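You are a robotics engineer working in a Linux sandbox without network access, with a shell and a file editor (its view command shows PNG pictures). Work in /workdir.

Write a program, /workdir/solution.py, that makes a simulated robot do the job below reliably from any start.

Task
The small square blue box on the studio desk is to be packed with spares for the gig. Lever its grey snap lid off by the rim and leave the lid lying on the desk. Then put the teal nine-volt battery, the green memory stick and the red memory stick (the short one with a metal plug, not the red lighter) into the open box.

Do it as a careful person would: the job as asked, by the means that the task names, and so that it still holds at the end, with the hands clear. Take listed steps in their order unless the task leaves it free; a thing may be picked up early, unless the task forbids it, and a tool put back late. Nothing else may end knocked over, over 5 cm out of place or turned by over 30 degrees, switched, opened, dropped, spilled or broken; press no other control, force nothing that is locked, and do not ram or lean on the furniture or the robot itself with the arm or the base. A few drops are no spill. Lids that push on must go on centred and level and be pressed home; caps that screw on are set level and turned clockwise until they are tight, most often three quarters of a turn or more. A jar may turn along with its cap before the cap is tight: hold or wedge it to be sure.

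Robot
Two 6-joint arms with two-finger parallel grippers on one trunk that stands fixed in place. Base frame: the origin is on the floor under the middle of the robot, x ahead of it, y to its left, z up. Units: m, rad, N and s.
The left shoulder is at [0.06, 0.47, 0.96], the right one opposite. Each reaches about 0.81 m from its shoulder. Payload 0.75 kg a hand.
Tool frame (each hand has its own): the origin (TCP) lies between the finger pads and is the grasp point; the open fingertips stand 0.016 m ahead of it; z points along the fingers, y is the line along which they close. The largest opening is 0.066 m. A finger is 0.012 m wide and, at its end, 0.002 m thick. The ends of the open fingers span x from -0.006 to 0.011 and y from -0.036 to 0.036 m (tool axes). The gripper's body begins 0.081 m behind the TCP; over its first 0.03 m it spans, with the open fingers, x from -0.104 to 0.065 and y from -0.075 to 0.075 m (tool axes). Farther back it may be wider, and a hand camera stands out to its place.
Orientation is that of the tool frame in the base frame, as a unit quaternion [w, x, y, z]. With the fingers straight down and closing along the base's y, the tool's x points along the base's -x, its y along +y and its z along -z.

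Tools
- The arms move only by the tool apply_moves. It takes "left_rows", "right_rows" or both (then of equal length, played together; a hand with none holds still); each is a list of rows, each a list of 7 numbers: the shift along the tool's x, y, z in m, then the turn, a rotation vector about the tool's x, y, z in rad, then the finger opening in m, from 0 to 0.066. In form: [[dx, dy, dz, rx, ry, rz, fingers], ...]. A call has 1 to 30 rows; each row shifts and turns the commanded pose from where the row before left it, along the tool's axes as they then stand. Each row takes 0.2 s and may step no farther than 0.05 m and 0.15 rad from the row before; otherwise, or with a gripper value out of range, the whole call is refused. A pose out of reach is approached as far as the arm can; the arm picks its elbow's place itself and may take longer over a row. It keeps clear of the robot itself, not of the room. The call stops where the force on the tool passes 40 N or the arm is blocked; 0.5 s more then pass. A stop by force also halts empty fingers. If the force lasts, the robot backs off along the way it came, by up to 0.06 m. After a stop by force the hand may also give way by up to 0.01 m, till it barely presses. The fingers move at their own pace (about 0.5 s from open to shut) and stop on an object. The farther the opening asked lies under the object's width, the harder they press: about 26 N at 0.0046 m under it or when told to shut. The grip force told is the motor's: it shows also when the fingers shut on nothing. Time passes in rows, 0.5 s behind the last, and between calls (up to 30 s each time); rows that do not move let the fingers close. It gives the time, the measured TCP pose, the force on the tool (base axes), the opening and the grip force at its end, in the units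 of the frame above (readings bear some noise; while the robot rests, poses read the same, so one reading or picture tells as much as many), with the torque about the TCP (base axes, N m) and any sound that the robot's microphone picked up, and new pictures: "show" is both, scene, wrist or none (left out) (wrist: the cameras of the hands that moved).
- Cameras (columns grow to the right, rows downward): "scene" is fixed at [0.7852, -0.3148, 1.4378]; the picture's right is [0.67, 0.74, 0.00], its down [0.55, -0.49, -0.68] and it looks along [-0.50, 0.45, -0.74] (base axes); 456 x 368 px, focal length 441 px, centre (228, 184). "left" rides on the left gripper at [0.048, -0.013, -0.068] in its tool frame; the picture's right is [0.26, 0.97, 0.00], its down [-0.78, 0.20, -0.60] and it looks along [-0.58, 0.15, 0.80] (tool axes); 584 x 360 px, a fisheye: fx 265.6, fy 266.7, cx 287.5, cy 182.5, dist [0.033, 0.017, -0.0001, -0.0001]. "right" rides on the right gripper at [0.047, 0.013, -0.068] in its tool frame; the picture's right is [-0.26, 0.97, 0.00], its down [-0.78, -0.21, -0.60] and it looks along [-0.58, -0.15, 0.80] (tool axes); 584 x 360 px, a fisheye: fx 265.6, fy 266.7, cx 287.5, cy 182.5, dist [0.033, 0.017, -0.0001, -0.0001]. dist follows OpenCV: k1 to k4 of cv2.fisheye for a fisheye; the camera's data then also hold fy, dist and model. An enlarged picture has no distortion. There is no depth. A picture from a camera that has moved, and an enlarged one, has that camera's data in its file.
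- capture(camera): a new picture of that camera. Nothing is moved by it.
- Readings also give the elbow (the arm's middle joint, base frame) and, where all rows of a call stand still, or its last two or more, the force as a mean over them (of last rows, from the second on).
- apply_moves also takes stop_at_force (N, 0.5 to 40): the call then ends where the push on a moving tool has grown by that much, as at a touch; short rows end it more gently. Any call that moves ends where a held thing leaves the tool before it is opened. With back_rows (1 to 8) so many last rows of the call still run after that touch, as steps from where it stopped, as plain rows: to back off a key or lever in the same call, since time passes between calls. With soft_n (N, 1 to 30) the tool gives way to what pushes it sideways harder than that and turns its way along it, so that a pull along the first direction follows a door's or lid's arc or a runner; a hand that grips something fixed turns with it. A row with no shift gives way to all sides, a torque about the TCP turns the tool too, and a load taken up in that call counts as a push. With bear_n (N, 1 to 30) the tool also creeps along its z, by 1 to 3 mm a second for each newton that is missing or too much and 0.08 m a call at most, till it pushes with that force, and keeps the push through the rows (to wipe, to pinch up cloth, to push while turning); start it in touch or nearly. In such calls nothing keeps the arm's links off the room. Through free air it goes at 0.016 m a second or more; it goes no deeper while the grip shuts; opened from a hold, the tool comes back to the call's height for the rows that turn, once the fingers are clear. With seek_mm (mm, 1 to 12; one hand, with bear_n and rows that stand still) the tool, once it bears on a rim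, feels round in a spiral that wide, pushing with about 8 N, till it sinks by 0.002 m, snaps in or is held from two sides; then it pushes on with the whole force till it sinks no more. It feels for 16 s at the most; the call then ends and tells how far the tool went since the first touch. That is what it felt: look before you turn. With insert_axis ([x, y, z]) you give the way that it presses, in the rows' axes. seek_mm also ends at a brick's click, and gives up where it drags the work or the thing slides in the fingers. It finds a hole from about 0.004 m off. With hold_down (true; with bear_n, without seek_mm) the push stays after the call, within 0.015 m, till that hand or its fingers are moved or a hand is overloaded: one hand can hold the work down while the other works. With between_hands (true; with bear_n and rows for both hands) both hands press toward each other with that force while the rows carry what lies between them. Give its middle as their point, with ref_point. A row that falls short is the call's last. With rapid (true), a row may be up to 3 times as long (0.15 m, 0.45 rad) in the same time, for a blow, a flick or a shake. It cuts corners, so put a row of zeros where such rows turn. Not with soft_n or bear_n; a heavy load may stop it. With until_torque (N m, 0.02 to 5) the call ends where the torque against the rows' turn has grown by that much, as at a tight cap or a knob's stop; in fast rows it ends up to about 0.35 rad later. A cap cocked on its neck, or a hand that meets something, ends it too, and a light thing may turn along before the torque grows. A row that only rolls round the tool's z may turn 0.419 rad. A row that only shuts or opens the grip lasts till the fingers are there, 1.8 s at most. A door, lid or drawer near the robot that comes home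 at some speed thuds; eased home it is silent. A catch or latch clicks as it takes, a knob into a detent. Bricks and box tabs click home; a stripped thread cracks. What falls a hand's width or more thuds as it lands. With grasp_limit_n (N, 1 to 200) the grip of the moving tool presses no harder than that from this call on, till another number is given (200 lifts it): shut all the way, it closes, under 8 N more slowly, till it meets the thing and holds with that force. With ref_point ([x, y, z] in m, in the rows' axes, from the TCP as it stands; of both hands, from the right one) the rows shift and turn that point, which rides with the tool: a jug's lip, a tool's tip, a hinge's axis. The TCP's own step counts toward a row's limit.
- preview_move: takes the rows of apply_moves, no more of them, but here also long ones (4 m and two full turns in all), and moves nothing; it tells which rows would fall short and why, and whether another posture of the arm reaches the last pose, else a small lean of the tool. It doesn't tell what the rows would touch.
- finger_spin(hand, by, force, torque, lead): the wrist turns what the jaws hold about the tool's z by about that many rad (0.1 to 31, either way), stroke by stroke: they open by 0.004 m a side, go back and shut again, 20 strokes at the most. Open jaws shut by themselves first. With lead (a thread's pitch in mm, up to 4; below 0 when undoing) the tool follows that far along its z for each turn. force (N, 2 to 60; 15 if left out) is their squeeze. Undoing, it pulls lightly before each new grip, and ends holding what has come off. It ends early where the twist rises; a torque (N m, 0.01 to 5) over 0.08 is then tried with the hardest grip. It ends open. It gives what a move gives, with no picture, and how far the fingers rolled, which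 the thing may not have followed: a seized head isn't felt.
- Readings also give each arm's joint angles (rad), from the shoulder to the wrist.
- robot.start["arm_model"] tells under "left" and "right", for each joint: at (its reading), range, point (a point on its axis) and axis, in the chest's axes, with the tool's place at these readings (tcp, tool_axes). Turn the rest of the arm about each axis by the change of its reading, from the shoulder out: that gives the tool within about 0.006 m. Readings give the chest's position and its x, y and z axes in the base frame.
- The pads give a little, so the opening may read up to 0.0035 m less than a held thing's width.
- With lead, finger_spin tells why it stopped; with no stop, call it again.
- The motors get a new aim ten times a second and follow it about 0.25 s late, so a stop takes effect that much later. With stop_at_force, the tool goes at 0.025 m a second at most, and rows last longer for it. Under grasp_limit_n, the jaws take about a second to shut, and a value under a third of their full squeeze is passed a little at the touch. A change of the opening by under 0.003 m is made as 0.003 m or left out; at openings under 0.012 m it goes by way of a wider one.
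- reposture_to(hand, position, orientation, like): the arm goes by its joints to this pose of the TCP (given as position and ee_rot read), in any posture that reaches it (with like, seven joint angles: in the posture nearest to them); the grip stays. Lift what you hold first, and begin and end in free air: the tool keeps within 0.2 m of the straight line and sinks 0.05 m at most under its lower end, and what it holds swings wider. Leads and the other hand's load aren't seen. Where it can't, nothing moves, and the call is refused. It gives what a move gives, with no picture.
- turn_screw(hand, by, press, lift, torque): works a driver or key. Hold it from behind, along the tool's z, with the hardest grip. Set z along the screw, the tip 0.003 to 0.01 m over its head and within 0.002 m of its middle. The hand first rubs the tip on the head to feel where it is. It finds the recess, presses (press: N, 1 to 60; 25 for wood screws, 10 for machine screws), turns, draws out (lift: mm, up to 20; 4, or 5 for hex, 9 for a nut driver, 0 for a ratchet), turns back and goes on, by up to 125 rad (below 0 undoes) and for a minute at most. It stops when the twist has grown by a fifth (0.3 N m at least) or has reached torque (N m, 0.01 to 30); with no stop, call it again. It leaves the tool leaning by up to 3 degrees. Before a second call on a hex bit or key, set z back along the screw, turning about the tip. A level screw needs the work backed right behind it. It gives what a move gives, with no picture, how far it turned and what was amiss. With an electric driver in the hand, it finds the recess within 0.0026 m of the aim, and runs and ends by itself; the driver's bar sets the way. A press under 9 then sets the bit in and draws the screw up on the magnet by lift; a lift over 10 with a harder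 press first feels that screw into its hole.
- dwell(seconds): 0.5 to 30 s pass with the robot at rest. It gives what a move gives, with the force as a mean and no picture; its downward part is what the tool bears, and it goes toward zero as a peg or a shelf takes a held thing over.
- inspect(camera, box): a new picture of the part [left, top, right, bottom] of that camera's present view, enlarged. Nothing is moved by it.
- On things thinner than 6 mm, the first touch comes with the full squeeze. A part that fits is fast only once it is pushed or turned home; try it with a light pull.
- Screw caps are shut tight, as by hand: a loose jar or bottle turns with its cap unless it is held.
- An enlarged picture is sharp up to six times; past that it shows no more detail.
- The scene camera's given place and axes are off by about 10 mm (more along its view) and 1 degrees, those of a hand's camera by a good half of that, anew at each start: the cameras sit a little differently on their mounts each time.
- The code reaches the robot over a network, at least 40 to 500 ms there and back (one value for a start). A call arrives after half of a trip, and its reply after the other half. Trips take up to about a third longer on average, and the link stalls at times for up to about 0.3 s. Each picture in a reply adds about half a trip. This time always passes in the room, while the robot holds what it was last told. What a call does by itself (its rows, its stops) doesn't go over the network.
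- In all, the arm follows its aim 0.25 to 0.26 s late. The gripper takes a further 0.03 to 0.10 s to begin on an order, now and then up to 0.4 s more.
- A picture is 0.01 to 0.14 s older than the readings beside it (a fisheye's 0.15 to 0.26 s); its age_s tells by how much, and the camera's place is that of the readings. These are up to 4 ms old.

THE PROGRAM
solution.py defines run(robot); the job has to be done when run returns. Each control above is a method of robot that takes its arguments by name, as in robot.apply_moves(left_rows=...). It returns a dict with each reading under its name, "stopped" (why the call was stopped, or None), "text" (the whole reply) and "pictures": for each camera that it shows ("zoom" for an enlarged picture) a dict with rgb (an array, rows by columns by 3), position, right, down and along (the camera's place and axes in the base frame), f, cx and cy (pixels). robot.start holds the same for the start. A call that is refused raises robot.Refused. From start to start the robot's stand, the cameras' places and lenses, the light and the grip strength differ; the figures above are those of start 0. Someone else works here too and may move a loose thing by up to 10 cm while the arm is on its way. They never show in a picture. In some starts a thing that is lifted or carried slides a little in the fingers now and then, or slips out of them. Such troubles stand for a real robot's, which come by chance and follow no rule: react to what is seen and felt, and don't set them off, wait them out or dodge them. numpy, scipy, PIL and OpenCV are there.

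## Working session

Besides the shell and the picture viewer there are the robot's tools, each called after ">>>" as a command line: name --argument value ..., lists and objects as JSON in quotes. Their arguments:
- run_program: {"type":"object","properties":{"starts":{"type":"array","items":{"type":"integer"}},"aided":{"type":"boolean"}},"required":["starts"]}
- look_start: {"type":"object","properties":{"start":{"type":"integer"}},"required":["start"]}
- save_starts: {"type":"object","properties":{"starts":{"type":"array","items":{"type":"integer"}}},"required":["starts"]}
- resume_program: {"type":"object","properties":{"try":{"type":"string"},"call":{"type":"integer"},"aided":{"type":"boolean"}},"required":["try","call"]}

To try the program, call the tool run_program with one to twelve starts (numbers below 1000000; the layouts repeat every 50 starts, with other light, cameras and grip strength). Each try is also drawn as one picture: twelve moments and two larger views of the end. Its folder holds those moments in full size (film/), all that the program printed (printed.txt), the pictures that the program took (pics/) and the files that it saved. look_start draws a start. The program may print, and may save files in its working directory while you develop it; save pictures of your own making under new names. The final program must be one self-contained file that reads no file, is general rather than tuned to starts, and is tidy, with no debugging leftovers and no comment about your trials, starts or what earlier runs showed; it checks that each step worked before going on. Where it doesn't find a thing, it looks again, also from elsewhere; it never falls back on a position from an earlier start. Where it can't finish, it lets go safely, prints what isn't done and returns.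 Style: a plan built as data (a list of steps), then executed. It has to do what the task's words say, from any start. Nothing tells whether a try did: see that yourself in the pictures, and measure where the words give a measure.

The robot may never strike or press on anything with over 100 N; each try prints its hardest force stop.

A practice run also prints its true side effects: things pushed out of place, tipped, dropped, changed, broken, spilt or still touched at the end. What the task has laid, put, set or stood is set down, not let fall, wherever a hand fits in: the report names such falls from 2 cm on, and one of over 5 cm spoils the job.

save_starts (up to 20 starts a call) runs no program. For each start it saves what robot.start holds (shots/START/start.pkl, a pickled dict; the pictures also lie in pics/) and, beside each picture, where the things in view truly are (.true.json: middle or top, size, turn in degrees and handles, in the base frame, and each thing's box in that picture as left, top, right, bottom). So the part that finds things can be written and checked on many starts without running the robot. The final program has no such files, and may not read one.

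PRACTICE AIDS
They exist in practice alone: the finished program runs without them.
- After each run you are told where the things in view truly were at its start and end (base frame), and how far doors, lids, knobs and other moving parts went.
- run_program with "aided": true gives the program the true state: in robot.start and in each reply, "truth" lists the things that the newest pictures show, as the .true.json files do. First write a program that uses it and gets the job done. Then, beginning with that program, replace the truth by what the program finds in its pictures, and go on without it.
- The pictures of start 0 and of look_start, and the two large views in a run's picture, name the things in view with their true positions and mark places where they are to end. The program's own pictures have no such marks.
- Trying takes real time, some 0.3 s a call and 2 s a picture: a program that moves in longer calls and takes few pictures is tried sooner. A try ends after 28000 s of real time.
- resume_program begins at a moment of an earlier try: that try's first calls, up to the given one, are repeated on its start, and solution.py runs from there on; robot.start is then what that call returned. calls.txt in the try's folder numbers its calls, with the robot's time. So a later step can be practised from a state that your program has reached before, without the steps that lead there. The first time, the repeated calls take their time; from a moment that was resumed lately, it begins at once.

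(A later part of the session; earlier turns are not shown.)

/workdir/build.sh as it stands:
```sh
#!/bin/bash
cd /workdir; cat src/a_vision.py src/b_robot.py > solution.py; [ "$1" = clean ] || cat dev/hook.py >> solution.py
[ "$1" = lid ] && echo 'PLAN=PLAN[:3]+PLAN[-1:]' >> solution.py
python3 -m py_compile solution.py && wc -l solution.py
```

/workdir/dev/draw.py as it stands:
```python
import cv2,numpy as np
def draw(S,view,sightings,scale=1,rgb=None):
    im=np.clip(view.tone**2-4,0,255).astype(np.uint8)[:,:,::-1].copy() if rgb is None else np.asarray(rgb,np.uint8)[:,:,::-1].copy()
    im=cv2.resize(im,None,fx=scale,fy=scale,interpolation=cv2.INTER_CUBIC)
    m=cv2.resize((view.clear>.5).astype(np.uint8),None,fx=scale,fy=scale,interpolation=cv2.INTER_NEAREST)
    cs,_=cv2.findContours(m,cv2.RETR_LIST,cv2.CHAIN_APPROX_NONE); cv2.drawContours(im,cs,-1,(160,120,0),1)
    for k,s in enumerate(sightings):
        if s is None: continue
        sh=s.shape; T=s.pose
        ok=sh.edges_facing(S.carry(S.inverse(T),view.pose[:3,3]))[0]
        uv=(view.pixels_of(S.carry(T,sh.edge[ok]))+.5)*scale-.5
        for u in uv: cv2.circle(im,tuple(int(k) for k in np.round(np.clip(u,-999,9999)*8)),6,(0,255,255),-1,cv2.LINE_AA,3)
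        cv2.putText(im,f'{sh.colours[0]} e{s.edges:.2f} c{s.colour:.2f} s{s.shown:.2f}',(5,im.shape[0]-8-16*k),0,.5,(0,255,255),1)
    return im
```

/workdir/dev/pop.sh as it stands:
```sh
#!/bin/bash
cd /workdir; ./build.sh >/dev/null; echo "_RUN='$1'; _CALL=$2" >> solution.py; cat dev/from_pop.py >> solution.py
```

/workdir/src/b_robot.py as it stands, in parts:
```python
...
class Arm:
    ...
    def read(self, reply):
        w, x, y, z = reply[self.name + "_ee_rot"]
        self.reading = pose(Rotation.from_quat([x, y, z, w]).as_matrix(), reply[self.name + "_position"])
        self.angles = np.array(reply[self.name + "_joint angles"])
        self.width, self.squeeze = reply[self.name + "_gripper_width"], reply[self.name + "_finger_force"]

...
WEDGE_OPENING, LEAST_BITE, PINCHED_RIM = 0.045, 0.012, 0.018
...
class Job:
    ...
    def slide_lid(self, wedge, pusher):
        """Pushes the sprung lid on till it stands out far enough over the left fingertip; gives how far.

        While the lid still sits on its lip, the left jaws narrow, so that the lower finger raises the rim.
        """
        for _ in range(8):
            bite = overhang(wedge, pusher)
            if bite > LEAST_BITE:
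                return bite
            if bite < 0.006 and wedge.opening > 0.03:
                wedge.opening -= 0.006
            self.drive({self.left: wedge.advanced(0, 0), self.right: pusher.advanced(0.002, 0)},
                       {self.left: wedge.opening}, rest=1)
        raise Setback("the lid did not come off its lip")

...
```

```bash
cd /workdir && cat src/a_vision.py
```

```text
"""Lever the lid off the blue box, lay it on the desk and pack the spares into the box.

Things are found by fitting block models to the pictures. Each hand works from what its own
camera sees, close to the target, since the joint readings alone are not exact enough.
"""
from collections import Counter, namedtuple
from itertools import product

import cv2
import numpy as np
from scipy.optimize import least_squares
from scipy.spatial.transform import Rotation

# ---------------------------------------------------------------- geometry

UP = np.array([0.0, 0.0, 1.0])


def unit(v):
    v = np.asarray(v, float)
    return v / (np.linalg.norm(v, axis=-1, keepdims=True) + 1e-12)


def ramp(x, zero, one):
    return np.clip((x - zero) / (one - zero), 0, 1)


def turn(rotvec):
    return Rotation.from_rotvec(rotvec).as_matrix()


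def yawed(degrees):
    return turn(np.radians(degrees) * UP)


def pose(rotation=None, position=(0, 0, 0)):
    T = np.eye(4)
    T[:3, :3] = np.eye(3) if rotation is None else rotation
    T[:3, 3] = position
    return T


def inverse(T):
    return pose(T[:3, :3].T, -T[:3, :3].T @ T[:3, 3])


def carry(T, points):
    return np.asarray(points) @ T[:3, :3].T + T[:3, 3]


def shifted(T, by):
    return pose(T[:3, :3], T[:3, 3] + by)


def nudged(T, x):
    """T shifted by x[:3] and turned about its own origin by the rotation vector x[3:]."""
    return pose(turn(x[3:]) @ T[:3, :3], T[:3, 3] + x[:3])


def twist(A, B):
    """The nudge that takes A to B."""
    return np.r_[B[:3, 3] - A[:3, 3], Rotation.from_matrix(B[:3, :3] @ A[:3, :3].T).as_rotvec()]


def heading(T):
    return np.degrees(np.arctan2(T[1, 0], T[0, 0]))


def lean(T):
    return np.degrees(np.arccos(np.clip(T[2, 2], -1, 1)))


def upright(T):
    return pose(yawed(heading(T)), T[:3, 3])


def apart(A, B):
    return np.linalg.norm(A[:3, 3] - B[:3, 3])


def wrapped(degrees, period=360):
    return (degrees + period / 2) % period - period / 2


def grid(*axes):
    return np.stack(np.meshgrid(*axes, indexing="ij"), -1)


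def cuboid(low, high):
    """A convex solid as (normals, offsets) of its bounding planes."""
    return np.vstack([np.eye(3), -np.eye(3)]), np.r_[high, -np.asarray(low, float)]


def moved_solid(T, solid):
    normals = solid[0] @ T[:3, :3].T
    return normals, solid[1] + normals @ T[:3, 3]


def ray_hits(eye, rays, solid):
    normals, offsets = solid
    rate = rays @ normals.T
    t = (offsets - normals @ eye) / np.where(abs(rate) < 1e-9, 1e-9, rate)
    return np.where(rate < 0, t, 0).max(-1) < np.where(rate >= 0, t, np.inf).min(-1)


# ---------------------------------------------------------------- the things

# How well a pixel suits a colour, from log(R/G), log(G/B) and its brightness.
COLOURS = {
    "teal": lambda a, b, v: ramp(a, 0.3, -0.2) * ramp(abs(b), 0.25, 0.12) * ramp(v, 20, 45),
    "green": lambda a, b, v: ramp(a, 0.25, -0.05) * ramp(b, 0.12, 0.3),
    "red": lambda a, b, v: ramp(a * (1 + 1.5 * ramp(v, 140, 210)), 0.45, 1.35) * ramp(abs(b), 0.45, 0.25) * ramp(v, 15, 30),
    "metal": lambda a, b, v: ramp(abs(a - 0.2), 0.75, 0.4) * ramp(b, 0.25, 0.1),
    "grey": lambda a, b, v: ramp(abs(a - 0.42), 0.5, 0.25) * ramp(abs(b - 0.15), 0.24, 0.1),
    "blue": lambda a, b, v: ramp(b + 0.25 * a, 0.02, -0.14) * ramp(v, 130, 90),
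}


class Shape:
    """Coloured blocks (low corner, high corner, colour; in mm) as points on their edges and faces.

    The origin is the middle of the underside. The first block gives the telling colour.
    A busy shape has print or inner edges that must not be taken for its outline.
    """

    def __init__(self, *blocks, rounding=0.0, busy=False):
        self.rounding, self.busy = rounding / 1000, busy
        self.colours = [colour for _, _, colour in blocks]
        self.blocks = [(np.array(low) / 1000, np.array(high) / 1000) for low, high, _ in blocks]
        self.size = np.max([b[1] for b in self.blocks], 0) - np.min([b[0] for b in self.blocks], 0)
        self.middle = self.size[2] / 2 * UP
        self.corners = np.vstack([grid(*zip(*block)).reshape(-1, 3) for block in self.blocks])
        spacing, axes, edges, faces = self.size[0] / 15, np.eye(3), [], []
        for k, (low, high) in enumerate(self.blocks):
            mid, half = (low + high) / 2, np.diag(high - low) / 2
            for i, j, m in ((0, 1, 2), (1, 2, 0), (2, 0, 1)):
                along = self._steps(2 * half[i, i] / spacing)
                for s, t in grid((-1, 1), (-1, 1)).reshape(-1, 2):
                    edges += [(k, mid + s * half[j] + t * half[m] + u * half[i], axes[i], s * axes[j], t * axes[m])
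                              for u in along]
                across = grid(self._steps(half[j, j] / spacing / 1.3), self._steps(half[m, m] / spacing / 1.3))
                faces += [(k, mid + s * half[i] + 0.9 * (u * half[j] + v * half[m]), s * axes[i])
                          for s in (-1, 1) for u, v in across.reshape(-1, 2)]
        edges = [e for e in edges if not self._covered(e[0], e[1])]
        faces = [f for f in faces if not self._covered(f[0], f[1])]
        self.edge_block, self.edge, self.edge_way, self.edge_side_a, self.edge_side_b = map(np.array, zip(*edges))
        self.face_block, self.face, self.face_normal = map(np.array, zip(*faces))

    @staticmethod
    def _steps(count):
        count = int(round(count))
        return (2 * np.arange(count) + 1) / max(count, 1) - 1

    def _covered(self, own, point):
        return any(k != own and (point > low - 1e-5).all() and (point < high + 1e-5).all()
                   for k, (low, high) in enumerate(self.blocks))

    def solids(self, T, margin=0.0):
        return [moved_solid(T, cuboid(low - margin, high + margin)) for low, high in self.blocks]

    def edges_facing(self, eye):
        """Which edge points show from these eyes, and which of them lie on the first block's outline."""
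        view = unit(eye[..., None, :] - self.edge)
        a, b = (view * self.edge_side_a).sum(-1), (view * self.edge_side_b).sum(-1)
        return (a * b < 0) | (np.minimum(a, b) > 0.25), (a * b < 0) & (self.edge_block == 0)

    def overrun(self, view, pixels, normals, gap):
        """How surely the shape's own colour goes on to both sides of these edge pixels."""
        if not self.busy:
            return 0.0
        sides = [view.sample(view.colour[self.colours[0]], pixels + side * gap * normals) for side in (-1, 1)]
        return ramp(np.minimum(*sides), 0.6, 0.9)

    def rounded_edges(self, eye):
        """Where the edge points appear from this eye, as the edges are not sharp."""
        diagonal = self.edge_side_a + self.edge_side_b
        tangent = unit(np.cross(self.edge_way, eye - self.edge))
        outward = (tangent * diagonal).sum(1, keepdims=True)
        return self.edge + self.rounding * (np.where(abs(outward) > 1, tangent * np.sign(outward), unit(diagonal))
                                            - diagonal)


def stick(colour):
    return Shape(((-26, -9, 0), (14, 9, 8), colour), ((14, -6, 1.7), (26, 6, 6.3), "metal"), rounding=1.5)


SHUT_BOX = Shape(((-35, -35, 0), (35, 35, 42), "blue"), ((-36, -36, 42), (36, 36, 64), "grey"))
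OPEN_BOX = Shape(((-35, -35, 0), (35, 35, 42), "blue"), ((-33, -33, 42), (33, 33, 42.1), "blue"), busy=True)
LID = Shape(((-36, -36, 0), (36, 36, 22), "grey"))
BATTERY = Shape(((-22.5, -13, 0), (22.5, 13, 17), "teal"), busy=True)
BATTERY_ON_EDGE = Shape(((-22.5, -8.5, 0), (22.5, 8.5, 26), "teal"), busy=True)
GREEN_STICK, RED_STICK = stick("green"), stick("red")

# ---------------------------------------------------------------- the gripper

TIP_Z, TIP_BACK, TIP_FRONT = 0.016, -0.0025, 0.0078
TIP = np.array([(TIP_BACK + TIP_FRONT) / 2, 0, TIP_Z])
FLARE_FRONT, FLARE_BACK, FLARE_OUT, FLARE_IN = 0.198, 0.347, 0.436, 0.09


def finger_solids(opening, margin=0.0015):
    solids = []
    for s in (-1, 1):
        normals = np.array([[0, -s, -FLARE_IN], [0, s, FLARE_OUT], [1, 0, FLARE_FRONT],
                            [-1, 0, FLARE_BACK], [0, 0, 1]])
        offsets = np.array([-opening / 2, opening / 2 + 0.0005, TIP_FRONT, -TIP_BACK, 0])
        near, far = sorted([s * (opening / 2 + 0.002), s * (opening / 2 + 0.036)])
        solids += [(normals, offsets + normals[:, 2] * TIP_Z + margin),
                   cuboid([-0.03, near, -0.09], [0.022, far, -0.034])]
    return solids


def finger_outline(opening, eye):
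    """Points and directions along those edges of the fingertips that the hand's camera sees."""
    lines = []
    for s in (-1, 1):
        front, back = (np.array([x, opening / 2 - 0.0001, TIP_Z]) for x in (TIP_FRONT, TIP_BACK))
        outer, inner = np.array([FLARE_FRONT, FLARE_OUT, -1]), np.array([-FLARE_BACK, FLARE_IN, -1])
        ridge = front + [0, 0.0003, 0]
        own = [(ridge + 0.002 * outer, ridge + 0.025 * outer, 14)]
        if s * eye[1] < opening / 2 - 0.008:
            own += [(0.85 * front + 0.15 * back, 0.15 * front + 0.85 * back, 8),
                    (back + 0.002 * inner, back + 0.035 * inner, 14)]
        lines += [(p * [1, s, 1], q * [1, s, 1], n) for p, q, n in own]
    return (np.vstack([np.linspace(p, q, n) for p, q, n in lines]),
            np.vstack([np.tile(unit(q - p), (n, 1)) for p, q, n in lines]))


# ---------------------------------------------------------------- pictures

class View:
    """A picture, its lens, the camera's pose and a mask of what is not hidden in it."""

    def __init__(self, picture):
        rgb = np.asarray(picture["rgb"], np.float32)
        self.size = np.array(rgb.shape[1::-1])
        self.focal = np.array([picture["f"], picture.get("fy", picture["f"])], float)
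        self.centre = np.array([picture["cx"], picture["cy"]], float)
        self.fisheye = np.array(picture["dist"], float) if picture.get("model") == "fisheye" else None
        u, _, v = np.linalg.svd(np.array([picture["right"], picture["down"], picture["along"]], float).T)
        self.pose = pose(u @ v, picture["position"])
        self.tone = cv2.GaussianBlur(np.sqrt(rgb + 4), (0, 0), 0.7)
        smooth = cv2.GaussianBlur(rgb, (0, 0), 1.0)
        r, g, b = np.log(smooth + 8).transpose(2, 0, 1)
        self.hue = (r - g, g - b, smooth.mean(2))
        self.colour = {name: suits(*self.hue).astype(np.float32) for name, suits in COLOURS.items()}
        self.clear = np.zeros(rgb.shape[:2], np.float32)
        self.clear[3:-3, 3:-3] = 1
        if self.fisheye is not None:
            self.clear *= np.linalg.norm((self._pixels(1) - self.centre) / self.focal, axis=-1) < 1.13

    def _pixels(self, stride):
        return grid(*(np.arange((stride - 1) / 2, n, stride) for n in self.size)).transpose(1, 0, 2)

    def _bent(self, angle):
        return 1 + sum(k * angle ** (2 * i + 2) for i, k in enumerate(self.fisheye) if abs(k) > 1e-3)

    def hide(self, solids):
        """Masks out solids, given in the base frame."""
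        rays = self.rays(self._pixels(2)) @ self.pose[:3, :3].T
        hidden = np.any([ray_hits(self.pose[:3, 3], rays, solid) for solid in solids], 0)
        self.clear *= 1 - cv2.resize(hidden.astype(np.uint8), tuple(self.size), interpolation=cv2.INTER_NEAREST)

    def project(self, points):
        """Pixels of points given in the camera's frame."""
        if self.fisheye is None:
            return self.centre + self.focal * points[..., :2] / np.maximum(points[..., 2:], 1e-4)
        radius = np.hypot(points[..., :1], points[..., 1:2]) + 1e-12
        angle = np.arctan2(radius, points[..., 2:])
        return self.centre + self.focal * points[..., :2] * (angle * self._bent(angle) / radius)

    def pixels_of(self, points):
        """Pixels of points given in the base frame."""
        return self.project(carry(inverse(self.pose), points))

    def rays(self, pixels):
        q = (pixels - self.centre) / self.focal
        if self.fisheye is None:
            return unit(np.concatenate([q, np.ones_like(q[..., :1])], -1))
        angle = radius = np.linalg.norm(q, axis=-1, keepdims=True) + 1e-12
        for _ in range(6):
            angle = radius / self._bent(angle)
        return np.concatenate([q / radius * np.sin(angle), np.cos(angle)], -1)

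    @staticmethod
    def sample(image, pixels):
        flat = np.asarray(pixels, np.float32).reshape(-1, 2)
        padded = np.concatenate([flat, np.zeros((-len(flat) % 1024, 2), np.float32)]).reshape(-1, 1024, 2)
        values = cv2.remap(image, padded, None, cv2.INTER_LINEAR, borderMode=cv2.BORDER_REPLICATE)
        return values.reshape((-1,) + image.shape[2:])[:len(flat)].reshape(pixels.shape[:-1] + image.shape[2:])

    def edge_pixels(self, points, ways):
        """Pixels of edge points (camera's frame), and the edges' normals in the picture."""
        pixels = self.project(points)
        along = unit(self.project(points + 1e-4 * ways) - pixels)
        return pixels, along[..., ::-1] * [-1, 1]

    def step_across(self, pixels, normals, gap):
        a, b = self.sample(self.tone, pixels + gap * normals), self.sample(self.tone, pixels - gap * normals)
        return np.linalg.norm(a - b, axis=-1)

    def nearest_edges(self, pixels, normals, reach):
        """Where the likeliest edge lies along each normal, and how strong it is."""
        s = np.arange(-reach - 1.5, reach + 1.51, 0.5)
        line = pixels[:, None] + s[None, :, None] * normals[:, None]
        along = normals[:, None, ::-1] * [1, -1]
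        profile = sum(self.sample(self.tone, line + side * along) for side in (-1.5, 0, 1.5)) / 3
        slope, s = np.linalg.norm(profile[:, 4:] - profile[:, :-4], axis=2), s[2:-2]
        peak = (slope[:, 1:-1] >= slope[:, :-2]) & (slope[:, 1:-1] >= slope[:, 2:])
        best = (peak * np.sqrt(slope[:, 1:-1]) * np.exp(-0.5 * (s[1:-1] / reach) ** 2)).argmax(1) + 1
        before, at, after = (slope[np.arange(len(best)), best + k] for k in (-1, 0, 1))
        offset = s[best] + np.clip(0.25 * (before - after) / (before - 2 * at + after - 1e-9), -0.25, 0.25)
        return pixels + offset[:, None] * normals, at * peak.any(1)


def fit_mount(shots, nominal):
    """The camera's pose on the hand, from (view, opening) pairs that show the fingertips."""
    span = np.arange(-0.017, 0.0171, 0.001)
    offsets, rotation, score = grid(span, span, span[::2]).reshape(-1, 3), nominal[:3, :3], 0
    for view, opening in shots:
        points, ways = (a[::2] for a in finger_outline(opening, nominal[:3, 3]))
        pixels, normals = view.edge_pixels((points - nominal[:3, 3] - offsets[:, None]) @ rotation, ways @ rotation)
        score = score + np.sqrt(np.minimum(view.step_across(pixels, normals, 2.0), 5)).mean(1)
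    x = np.r_[offsets[np.argmax(score)], 0, 0, 0]
    for reach in (5, 3, 2, 1.5):
        mount, matches, total = nudged(nominal, x), [], 0
        for view, opening in shots:
            points, ways = finger_outline(opening, mount[:3, 3])
            pixels, normals = view.edge_pixels(carry(inverse(mount), points), ways @ mount[:3, :3])
            found, strength = view.nearest_edges(pixels, normals, reach)
            matches.append((view, *(a[strength > 0.5] for a in (points, found, normals))))
            total += len(points)

        def misses(x):
            back = inverse(nudged(nominal, x))
            return np.concatenate([((view.project(carry(back, p)) - q) * n).sum(1) for view, p, q, n in matches]
                                  + [40 * x[3:]])

        result = least_squares(misses, x, loss="cauchy", f_scale=reach / 4, x_scale=[1e-3] * 3 + [1e-2] * 3)
        x = result.x
    return nudged(nominal, x), (abs(result.fun[:-3]) < 0.7).sum() / total


# ---------------------------------------------------------------- finding things in a picture

Sighting = namedtuple("Sighting", "shape pose edges colour shown")
Spread = namedtuple("Spread", "side height tilt yaw")
CELL = 0.007
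WORK_AREA = grid(np.arange(0.2, 0.75, CELL), np.arange(-0.45, 0.45, CELL), [0.0])[:, :, 0]
IN_REACH = np.hypot(WORK_AREA[..., 0] - 0.06, abs(WORK_AREA[..., 1]) - 0.47) < 0.72


class Poses:
    """Many poses of one shape (rotations, and places of its middle), weighed against one view at once."""

    def __init__(self, view, shape, rotations, middles):
        self.view, self.shape = view, shape
        self.rotations, self.middles = view.pose[:3, :3].T @ rotations, carry(inverse(view.pose), middles)
        self.eyes = shape.middle - (self.middles[:, None] @ self.rotations)[:, 0]

    def _turned(self, vectors):
        return vectors @ self.rotations.transpose(0, 2, 1)

    def _placed(self, points):
        return self._turned(points - self.shape.middle) + self.middles[:, None]

    def colour(self):
        """How well the faces' colours suit, and the share of the shape that is in sight."""
        view, shape = self.view, self.shape
        pixels = view.project(self._placed(shape.face))
        facing = np.maximum((unit(self.eyes[:, None] - shape.face) * shape.face_normal).sum(-1), 0)
        seen, colour = facing * view.sample(view.clear, pixels), 1.0
        for k, name in enumerate(shape.colours):
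            own = shape.face_block == k
            suits = (seen[:, own] * view.sample(view.colour[name], pixels[:, own])).sum(1)
            colour = colour * ((suits + 0.1) / (seen[:, own].sum(1) + 0.2)) ** (0.3 if k else 1)
        return colour, seen.sum(1) / (facing.sum(1) + 1e-9)

    def edges(self, gap):
        """How much the picture changes across the shape's edges."""
        view, shape, some = self.view, self.shape, slice(None, None, 2)
        pixels, normals = view.edge_pixels(self._placed(shape.edge[some]), self._turned(shape.edge_way[some]))
        facing, outline = (mask[:, some] for mask in shape.edges_facing(self.eyes))
        seen = facing * view.sample(view.clear, pixels)
        steps = np.sqrt(np.minimum(view.step_across(pixels, normals, gap) / 4, 1))
        steps = steps - 1.5 * outline * shape.overrun(view, pixels, normals, gap + 2)
        return (seen * steps).sum(1) / (seen.sum(1) + 3)


def anneal(view, shape, guess, spread, rng):
    """A rough pose near the guess, by drawing ever closer around the best poses so far."""
    middle = carry(guess, shape.middle)
    sight = middle - view.pose[:3, 3]
    sigma = np.array([spread.side, spread.side, spread.height, spread.tilt, spread.tilt, spread.yaw])
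    ways = np.array([[1, 0, 0], [0, 1, 0], unit(sight) / max(abs(unit(sight)[2]), 0.4)])
    best = np.zeros((1, 6))
    for scale, count in ((1, 500), (0.5, 250), (0.3, 200), (0.15, 150), (0.08, 120)):
        x = np.vstack([best, best[rng.integers(len(best), size=count)] + scale * rng.normal(size=(count, 6))])
        d = x * sigma
        rotations = turn(d[:, 3:] * [1, 1, 0]) @ turn(d[:, 3:] * UP) @ guess[:3, :3]
        middles = middle + d[:, :3] @ ways
        gap = max(1.3, 0.6 * scale * spread.side * view.focal[0] / np.linalg.norm(sight))
        poses = Poses(view, shape, rotations, middles)
        colour, shown = poses.colour()
        merit = (poses.edges(gap) + 0.6 * colour) * shown ** 0.15 - 0.015 * (x[:, 2:5] ** 2).sum(1)
        order = np.argsort(-merit)[:max(3, int(20 * scale))]
        best, top = x[order], order[0]
    return pose(rotations[top], middles[top] - rotations[top] @ shape.middle), merit[top]


def refine(view, shape, rough, level, spread):
    """Fits the shape's edges to the picture's; its tilt is held loosely to that of `level`."""
    centred, back = rough @ pose(None, shape.middle), inverse(view.pose)
    at = lambda x: nudged(centred, x) @ pose(None, -shape.middle)
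    x, matched = np.zeros(6), np.zeros(1)
    for reach in (4, 2.5, 1.5):
        seen_as = back @ at(x)
        eye = inverse(seen_as)[:3, 3]
        points = shape.rounded_edges(eye)
        pixels, normals = view.edge_pixels(carry(seen_as, points), shape.edge_way @ seen_as[:3, :3].T)
        facing, outline = shape.edges_facing(eye)
        usable = facing & (view.sample(view.clear, pixels) > 0.99)
        if usable.sum() < 12:
            return Sighting(shape, rough, 0.0, 0.0, 0.0)
        points, normals = points[usable], normals[usable]
        found, strength = view.nearest_edges(pixels[usable], normals, reach)
        weight = ramp(strength, 0.25, 1.0)

        def misses(x):
            T = at(x)
            off = ((view.project(carry(back @ T, points)) - found) * normals).sum(1)
            return np.r_[off * weight, 15 * x[:3], 1.2 * (T[:3, 2] - level[:3, 2]) / spread.tilt]

        result = least_squares(misses, x, loss="soft_l1", f_scale=reach / 6, x_scale=[1e-3] * 3 + [1e-2] * 3)
        x, matched = result.x, weight * (abs(result.fun[:-6]) < 0.9 * weight)
        matched = matched - outline[usable] * shape.overrun(view, pixels[usable], normals, 4)
    T = at(x)
    colour, shown = Poses(view, shape, T[None, :3, :3], carry(T, shape.middle)[None]).colour()
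    return Sighting(shape, T, matched.mean(), colour[0], shown[0])


def worth(sighting):
    return sighting.edges * sighting.colour * sighting.shown ** 0.15 if sighting else 0.0


def plausible(sighting):
    """Good enough for a thing that is expected there."""
    return sighting is not None and sighting.edges > 0.55 and sighting.colour > 0.2 and sighting.shown > 0.2


def convincing(sighting):
    return plausible(sighting) and worth(sighting) > 0.42 and sighting.shown > 0.3


def likely_places(view, shape, floor, count=10):
    """Poses on the level `floor` where a patch of the shape's colour and size stands out."""
    places, cells = WORK_AREA + floor * UP, shape.size[0] / CELL
    colour, shown = Poses(view, shape, np.eye(3)[None], places.reshape(-1, 3) + shape.middle).colour()
    suits = (colour * ramp(shown, 0.1, 0.5)).reshape(places.shape[:2])
    tone = (15 * view.sample(view.tone, view.pixels_of(places + 2 * shape.middle))).astype(np.uint8)
    oddness = np.linalg.norm(tone - cv2.medianBlur(tone, 2 * int(0.6 * cells) + 1).astype(float), axis=2)
    oddness = cv2.GaussianBlur(ramp(oddness, 4, 25), (0, 0), cells / 6)
    response = IN_REACH * suits * oddness * (1 + 2 * np.maximum(suits - cv2.GaussianBlur(suits, (0, 0), cells / 2), 0))
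    window = np.ones((2 * int(cells / 3) + 1,) * 2, np.uint8)
    peaks = np.argwhere((response == cv2.dilate(response, window)) & (response > 0.02))
    peaks = peaks[np.argsort(-response[tuple(peaks.T)])][:count]
    return [pose(None, places[i, j]) for i, j in peaks]


def best_sighting(view, shape, guesses, spread):
    rng = np.random.default_rng(0)
    rough = sorted(((*anneal(view, shape, guess, spread, rng), guess) for guess in guesses), key=lambda r: -r[1])
    return max((refine(view, shape, T, guess, spread) for T, _, guess in rough[:3]), key=worth, default=None)
```

```bash
cd /workdir && python3 - <<'E'
p='src/b_robot.py'
s=open(p).read()
s=s.replace("""            if bite > LEAST_BITE:
                return bite
            if bite < 0.006 and""","""            if bite > LEAST_BITE or self.left.squeeze > 12:
                return max(bite, 0.004)
            if bite < 0.006 and""")
open(p,'w').write(s)
E
cat dev/from_pop.py; dev/pop.sh 062_start26 24; tail -30 solution.py
```

```text
# ======== resume from a pop
import glob as _gl, re as _re
def _from_pop(job):
    d='/workdir/runs/'+_RUN; L=open(d+'/trace.txt').read().splitlines()
    mounts=[np.array(list(map(float,_re.search(r'mount \[(.*)\]',l).group(1).split())))/1e3 for l in L if ' mount ' in l]
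    line=[l for l in L if l.startswith(f'[{_CALL}]') and ' lag ' in l][-1]
    lags=[np.array(list(map(float,m.split(','))))/1e3 for m in _re.findall(r'lag (\S+)',line)]
    n=max(int(l[1:l.index(']')]) for l in L if '== spring_snap' in l and int(l[1:l.index(']')])<_CALL)
    P=[_pk.load(open(f,'rb')) for f in sorted(_gl.glob(f'{d}/v{n:03d}_*SHUT_BOX.pkl'))]
    boxes=[]
    for arm,m,lag in zip(job.arms,mounts,lags):
        p=max((p for p in P if np.linalg.norm(np.array(p['pic']['position'])-(arm.reading@arm.mount)[:3,3])<0.04),key=lambda p:p['got'][1])
        now=arm.reading; arm.reading=View(p['pic']).pose@inverse(arm.mount); arm.mount=shifted(arm.mount,m)
        place=arm.level_by(arm.reading@arm.mount@inverse(p['pose'])@p['got'][0]); arm.reading=now
        boxes.append(Sighting(SHUT_BOX,upright(place),1,1,1)); arm.command=shifted(now,-lag); arm.opening=arm.width
    wedge,pusher=levers(job.left,job.right,boxes[0]); pusher.box=boxes[1]
    job.known[BOX]=boxes[0]; job.sprung=True; job.desk=boxes[0].pose[2,3]
    _p('tips',wedge.tip*1e3,pusher.tip*1e3)
    bite=job.slide_lid(wedge,pusher); job.lever_up(wedge)
    job.lay_lid(wedge,bite,(np.linalg.norm(DESK_PATCH,axis=-1)>0.05)*1.0)
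PLAN=[Step('pop',_from_pop,(),1,False)]
Job.slide_lid=_s
_run=run
def run(robot):
    pics=robot.start.get('pictures') or {}; robot.start['pictures']=pics
    for c in('left','right'):
        if c not in pics: pics[c]=robot.capture(camera=c)['pictures'][c]
    t=_tm.process_time(); _run(_Robot(robot)); _p('cpu',_tm.process_time()-t)
_RUN='062_start26'; _CALL=24

# ======== resume from a pop
import glob as _gl, re as _re
def _from_pop(job):
    d='/workdir/runs/'+_RUN; L=open(d+'/trace.txt').read().splitlines()
    mounts=[np.array(list(map(float,_re.search(r'mount \[(.*)\]',l).group(1).split())))/1e3 for l in L if ' mount ' in l]
    line=[l for l in L if l.startswith(f'[{_CALL}]') and ' lag ' in l][-1]
    lags=[np.array(list(map(float,m.split(','))))/1e3 for m in _re.findall(r'lag (\S+)',line)]
    n=max(int(l[1:l.index(']')]) for l in L if '== spring_snap' in l and int(l[1:l.index(']')])<_CALL)
    P=[_pk.load(open(f,'rb')) for f in sorted(_gl.glob(f'{d}/v{n:03d}_*SHUT_BOX.pkl'))]
    boxes=[]
    for arm,m,lag in zip(job.arms,mounts,lags):
        p=max((p for p in P if np.linalg.norm(np.array(p['pic']['position'])-(arm.reading@arm.mount)[:3,3])<0.04),key=lambda p:p['got'][1])
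        now=arm.reading; arm.reading=View(p['pic']).pose@inverse(arm.mount); arm.mount=shifted(arm.mount,m)
        place=arm.level_by(arm.reading@arm.mount@inverse(p['pose'])@p['got'][0]); arm.reading=now
        boxes.append(Sighting(SHUT_BOX,upright(place),1,1,1)); arm.command=shifted(now,-lag); arm.opening=arm.width
    wedge,pusher=levers(job.left,job.right,boxes[0]); pusher.box=boxes[1]
    job.known[BOX]=boxes[0]; job.sprung=True; job.desk=boxes[0].pose[2,3]
    _p('tips',wedge.tip*1e3,pusher.tip*1e3)
    bite=job.slide_lid(wedge,pusher); job.lever_up(wedge)
    job.lay_lid(wedge,bite,(np.linalg.norm(DESK_PATCH,axis=-1)>0.05)*1.0)
PLAN=[Step('pop',_from_pop,(),1,False)]
```

>>> resume_program --try "062_start26" --call 24 --aided true

```text
start 26: the program ran to its end; ended at 76 s after 17 calls; force stops 0; side effects: none; picture: runs/071_start26/film.png
truly, at the start (base frame, m): ear plug box middle [0.39, 0.08, 0.771], turned -90.0 degrees; nine volt battery middle [0.43, -0.14, 0.792], turned -90.0 degrees; memory stick middle [0.376, -0.08, 0.787], turned -90.0 degrees; memory stick middle [0.466, -0.07, 0.787], turned -90.0 degrees; laptop lid middle [0.426, -0.191, 0.78], turned to -0.0 degrees (shut 0.0, open 103.0); laptop middle [0.433, -0.191, 0.761], turned -86.0 degrees; ear plug box lid middle [0.39, 0.08, 0.803], turned -90.0 degrees; white adapter lead middle [0.465, 0.027, 0.759]; usb plug middle [0.466, 0.02, 0.754], turned 80.0 degrees; jack plug middle [0.522, 0.006, 0.754], turned 13.0 degrees; usb plug middle [0.574, -0.019, 0.754], turned 38.0 degrees; video adapter middle [0.52, 0.115, 0.755], turned 76.0 degrees; usb hub lead middle [0.628, -0.226, 0.754]; loose usb cable middle [0.56, 0.131, 0.755]; usb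 hub middle [0.666, -0.07, 0.76], turned -78.0 degrees; lighter middle [0.649, 0.032, 0.757], turned -164.0 degrees
truly, at the end (base frame, m): ear plug box middle [0.393, 0.081, 0.771], turned -87.0 degrees; nine volt battery middle [0.43, -0.14, 0.792], turned -90.0 degrees; memory stick middle [0.376, -0.08, 0.787], turned -90.0 degrees; memory stick middle [0.466, -0.07, 0.787], turned -90.0 degrees; ear plug box lid middle [0.394, 0.189, 0.761], turned -87.0 degrees; white adapter lead middle [0.465, 0.027, 0.759]; usb plug middle [0.466, 0.02, 0.754], turned 80.0 degrees; usb plug middle [0.577, 0.265, 0.754], turned -62.0 degrees; jack plug middle [0.522, 0.006, 0.754], turned 13.0 degrees; video adapter middle [0.52, 0.115, 0.755], turned 76.0 degrees; laptop lid middle [0.426, -0.191, 0.78], turned to -0.0 degrees (shut 0.0, open 103.0); usb plug middle [0.574, -0.019, 0.754], turned 38.0 degrees; loose usb cable middle [0.56, 0.131, 0.755]; laptop middle [0.433, -0.191, 0.761], turned -86.0 degrees; lighter middle [0.649, 0.032, 0.757], turned -164.0 degrees; loose usb cable middle [0.653, 0.081, 0.758]
truly, parts that move: laptop lid turns from 0 (shut) to 103 (open) degrees: -0 at the start, -0 to -0 on the way, -0 at the end
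Done.
```

```bash
cd /workdir && cp src/b_robot.py dev/b_robot_072.py && ./build.sh
```

```text
1379 solution.py
```

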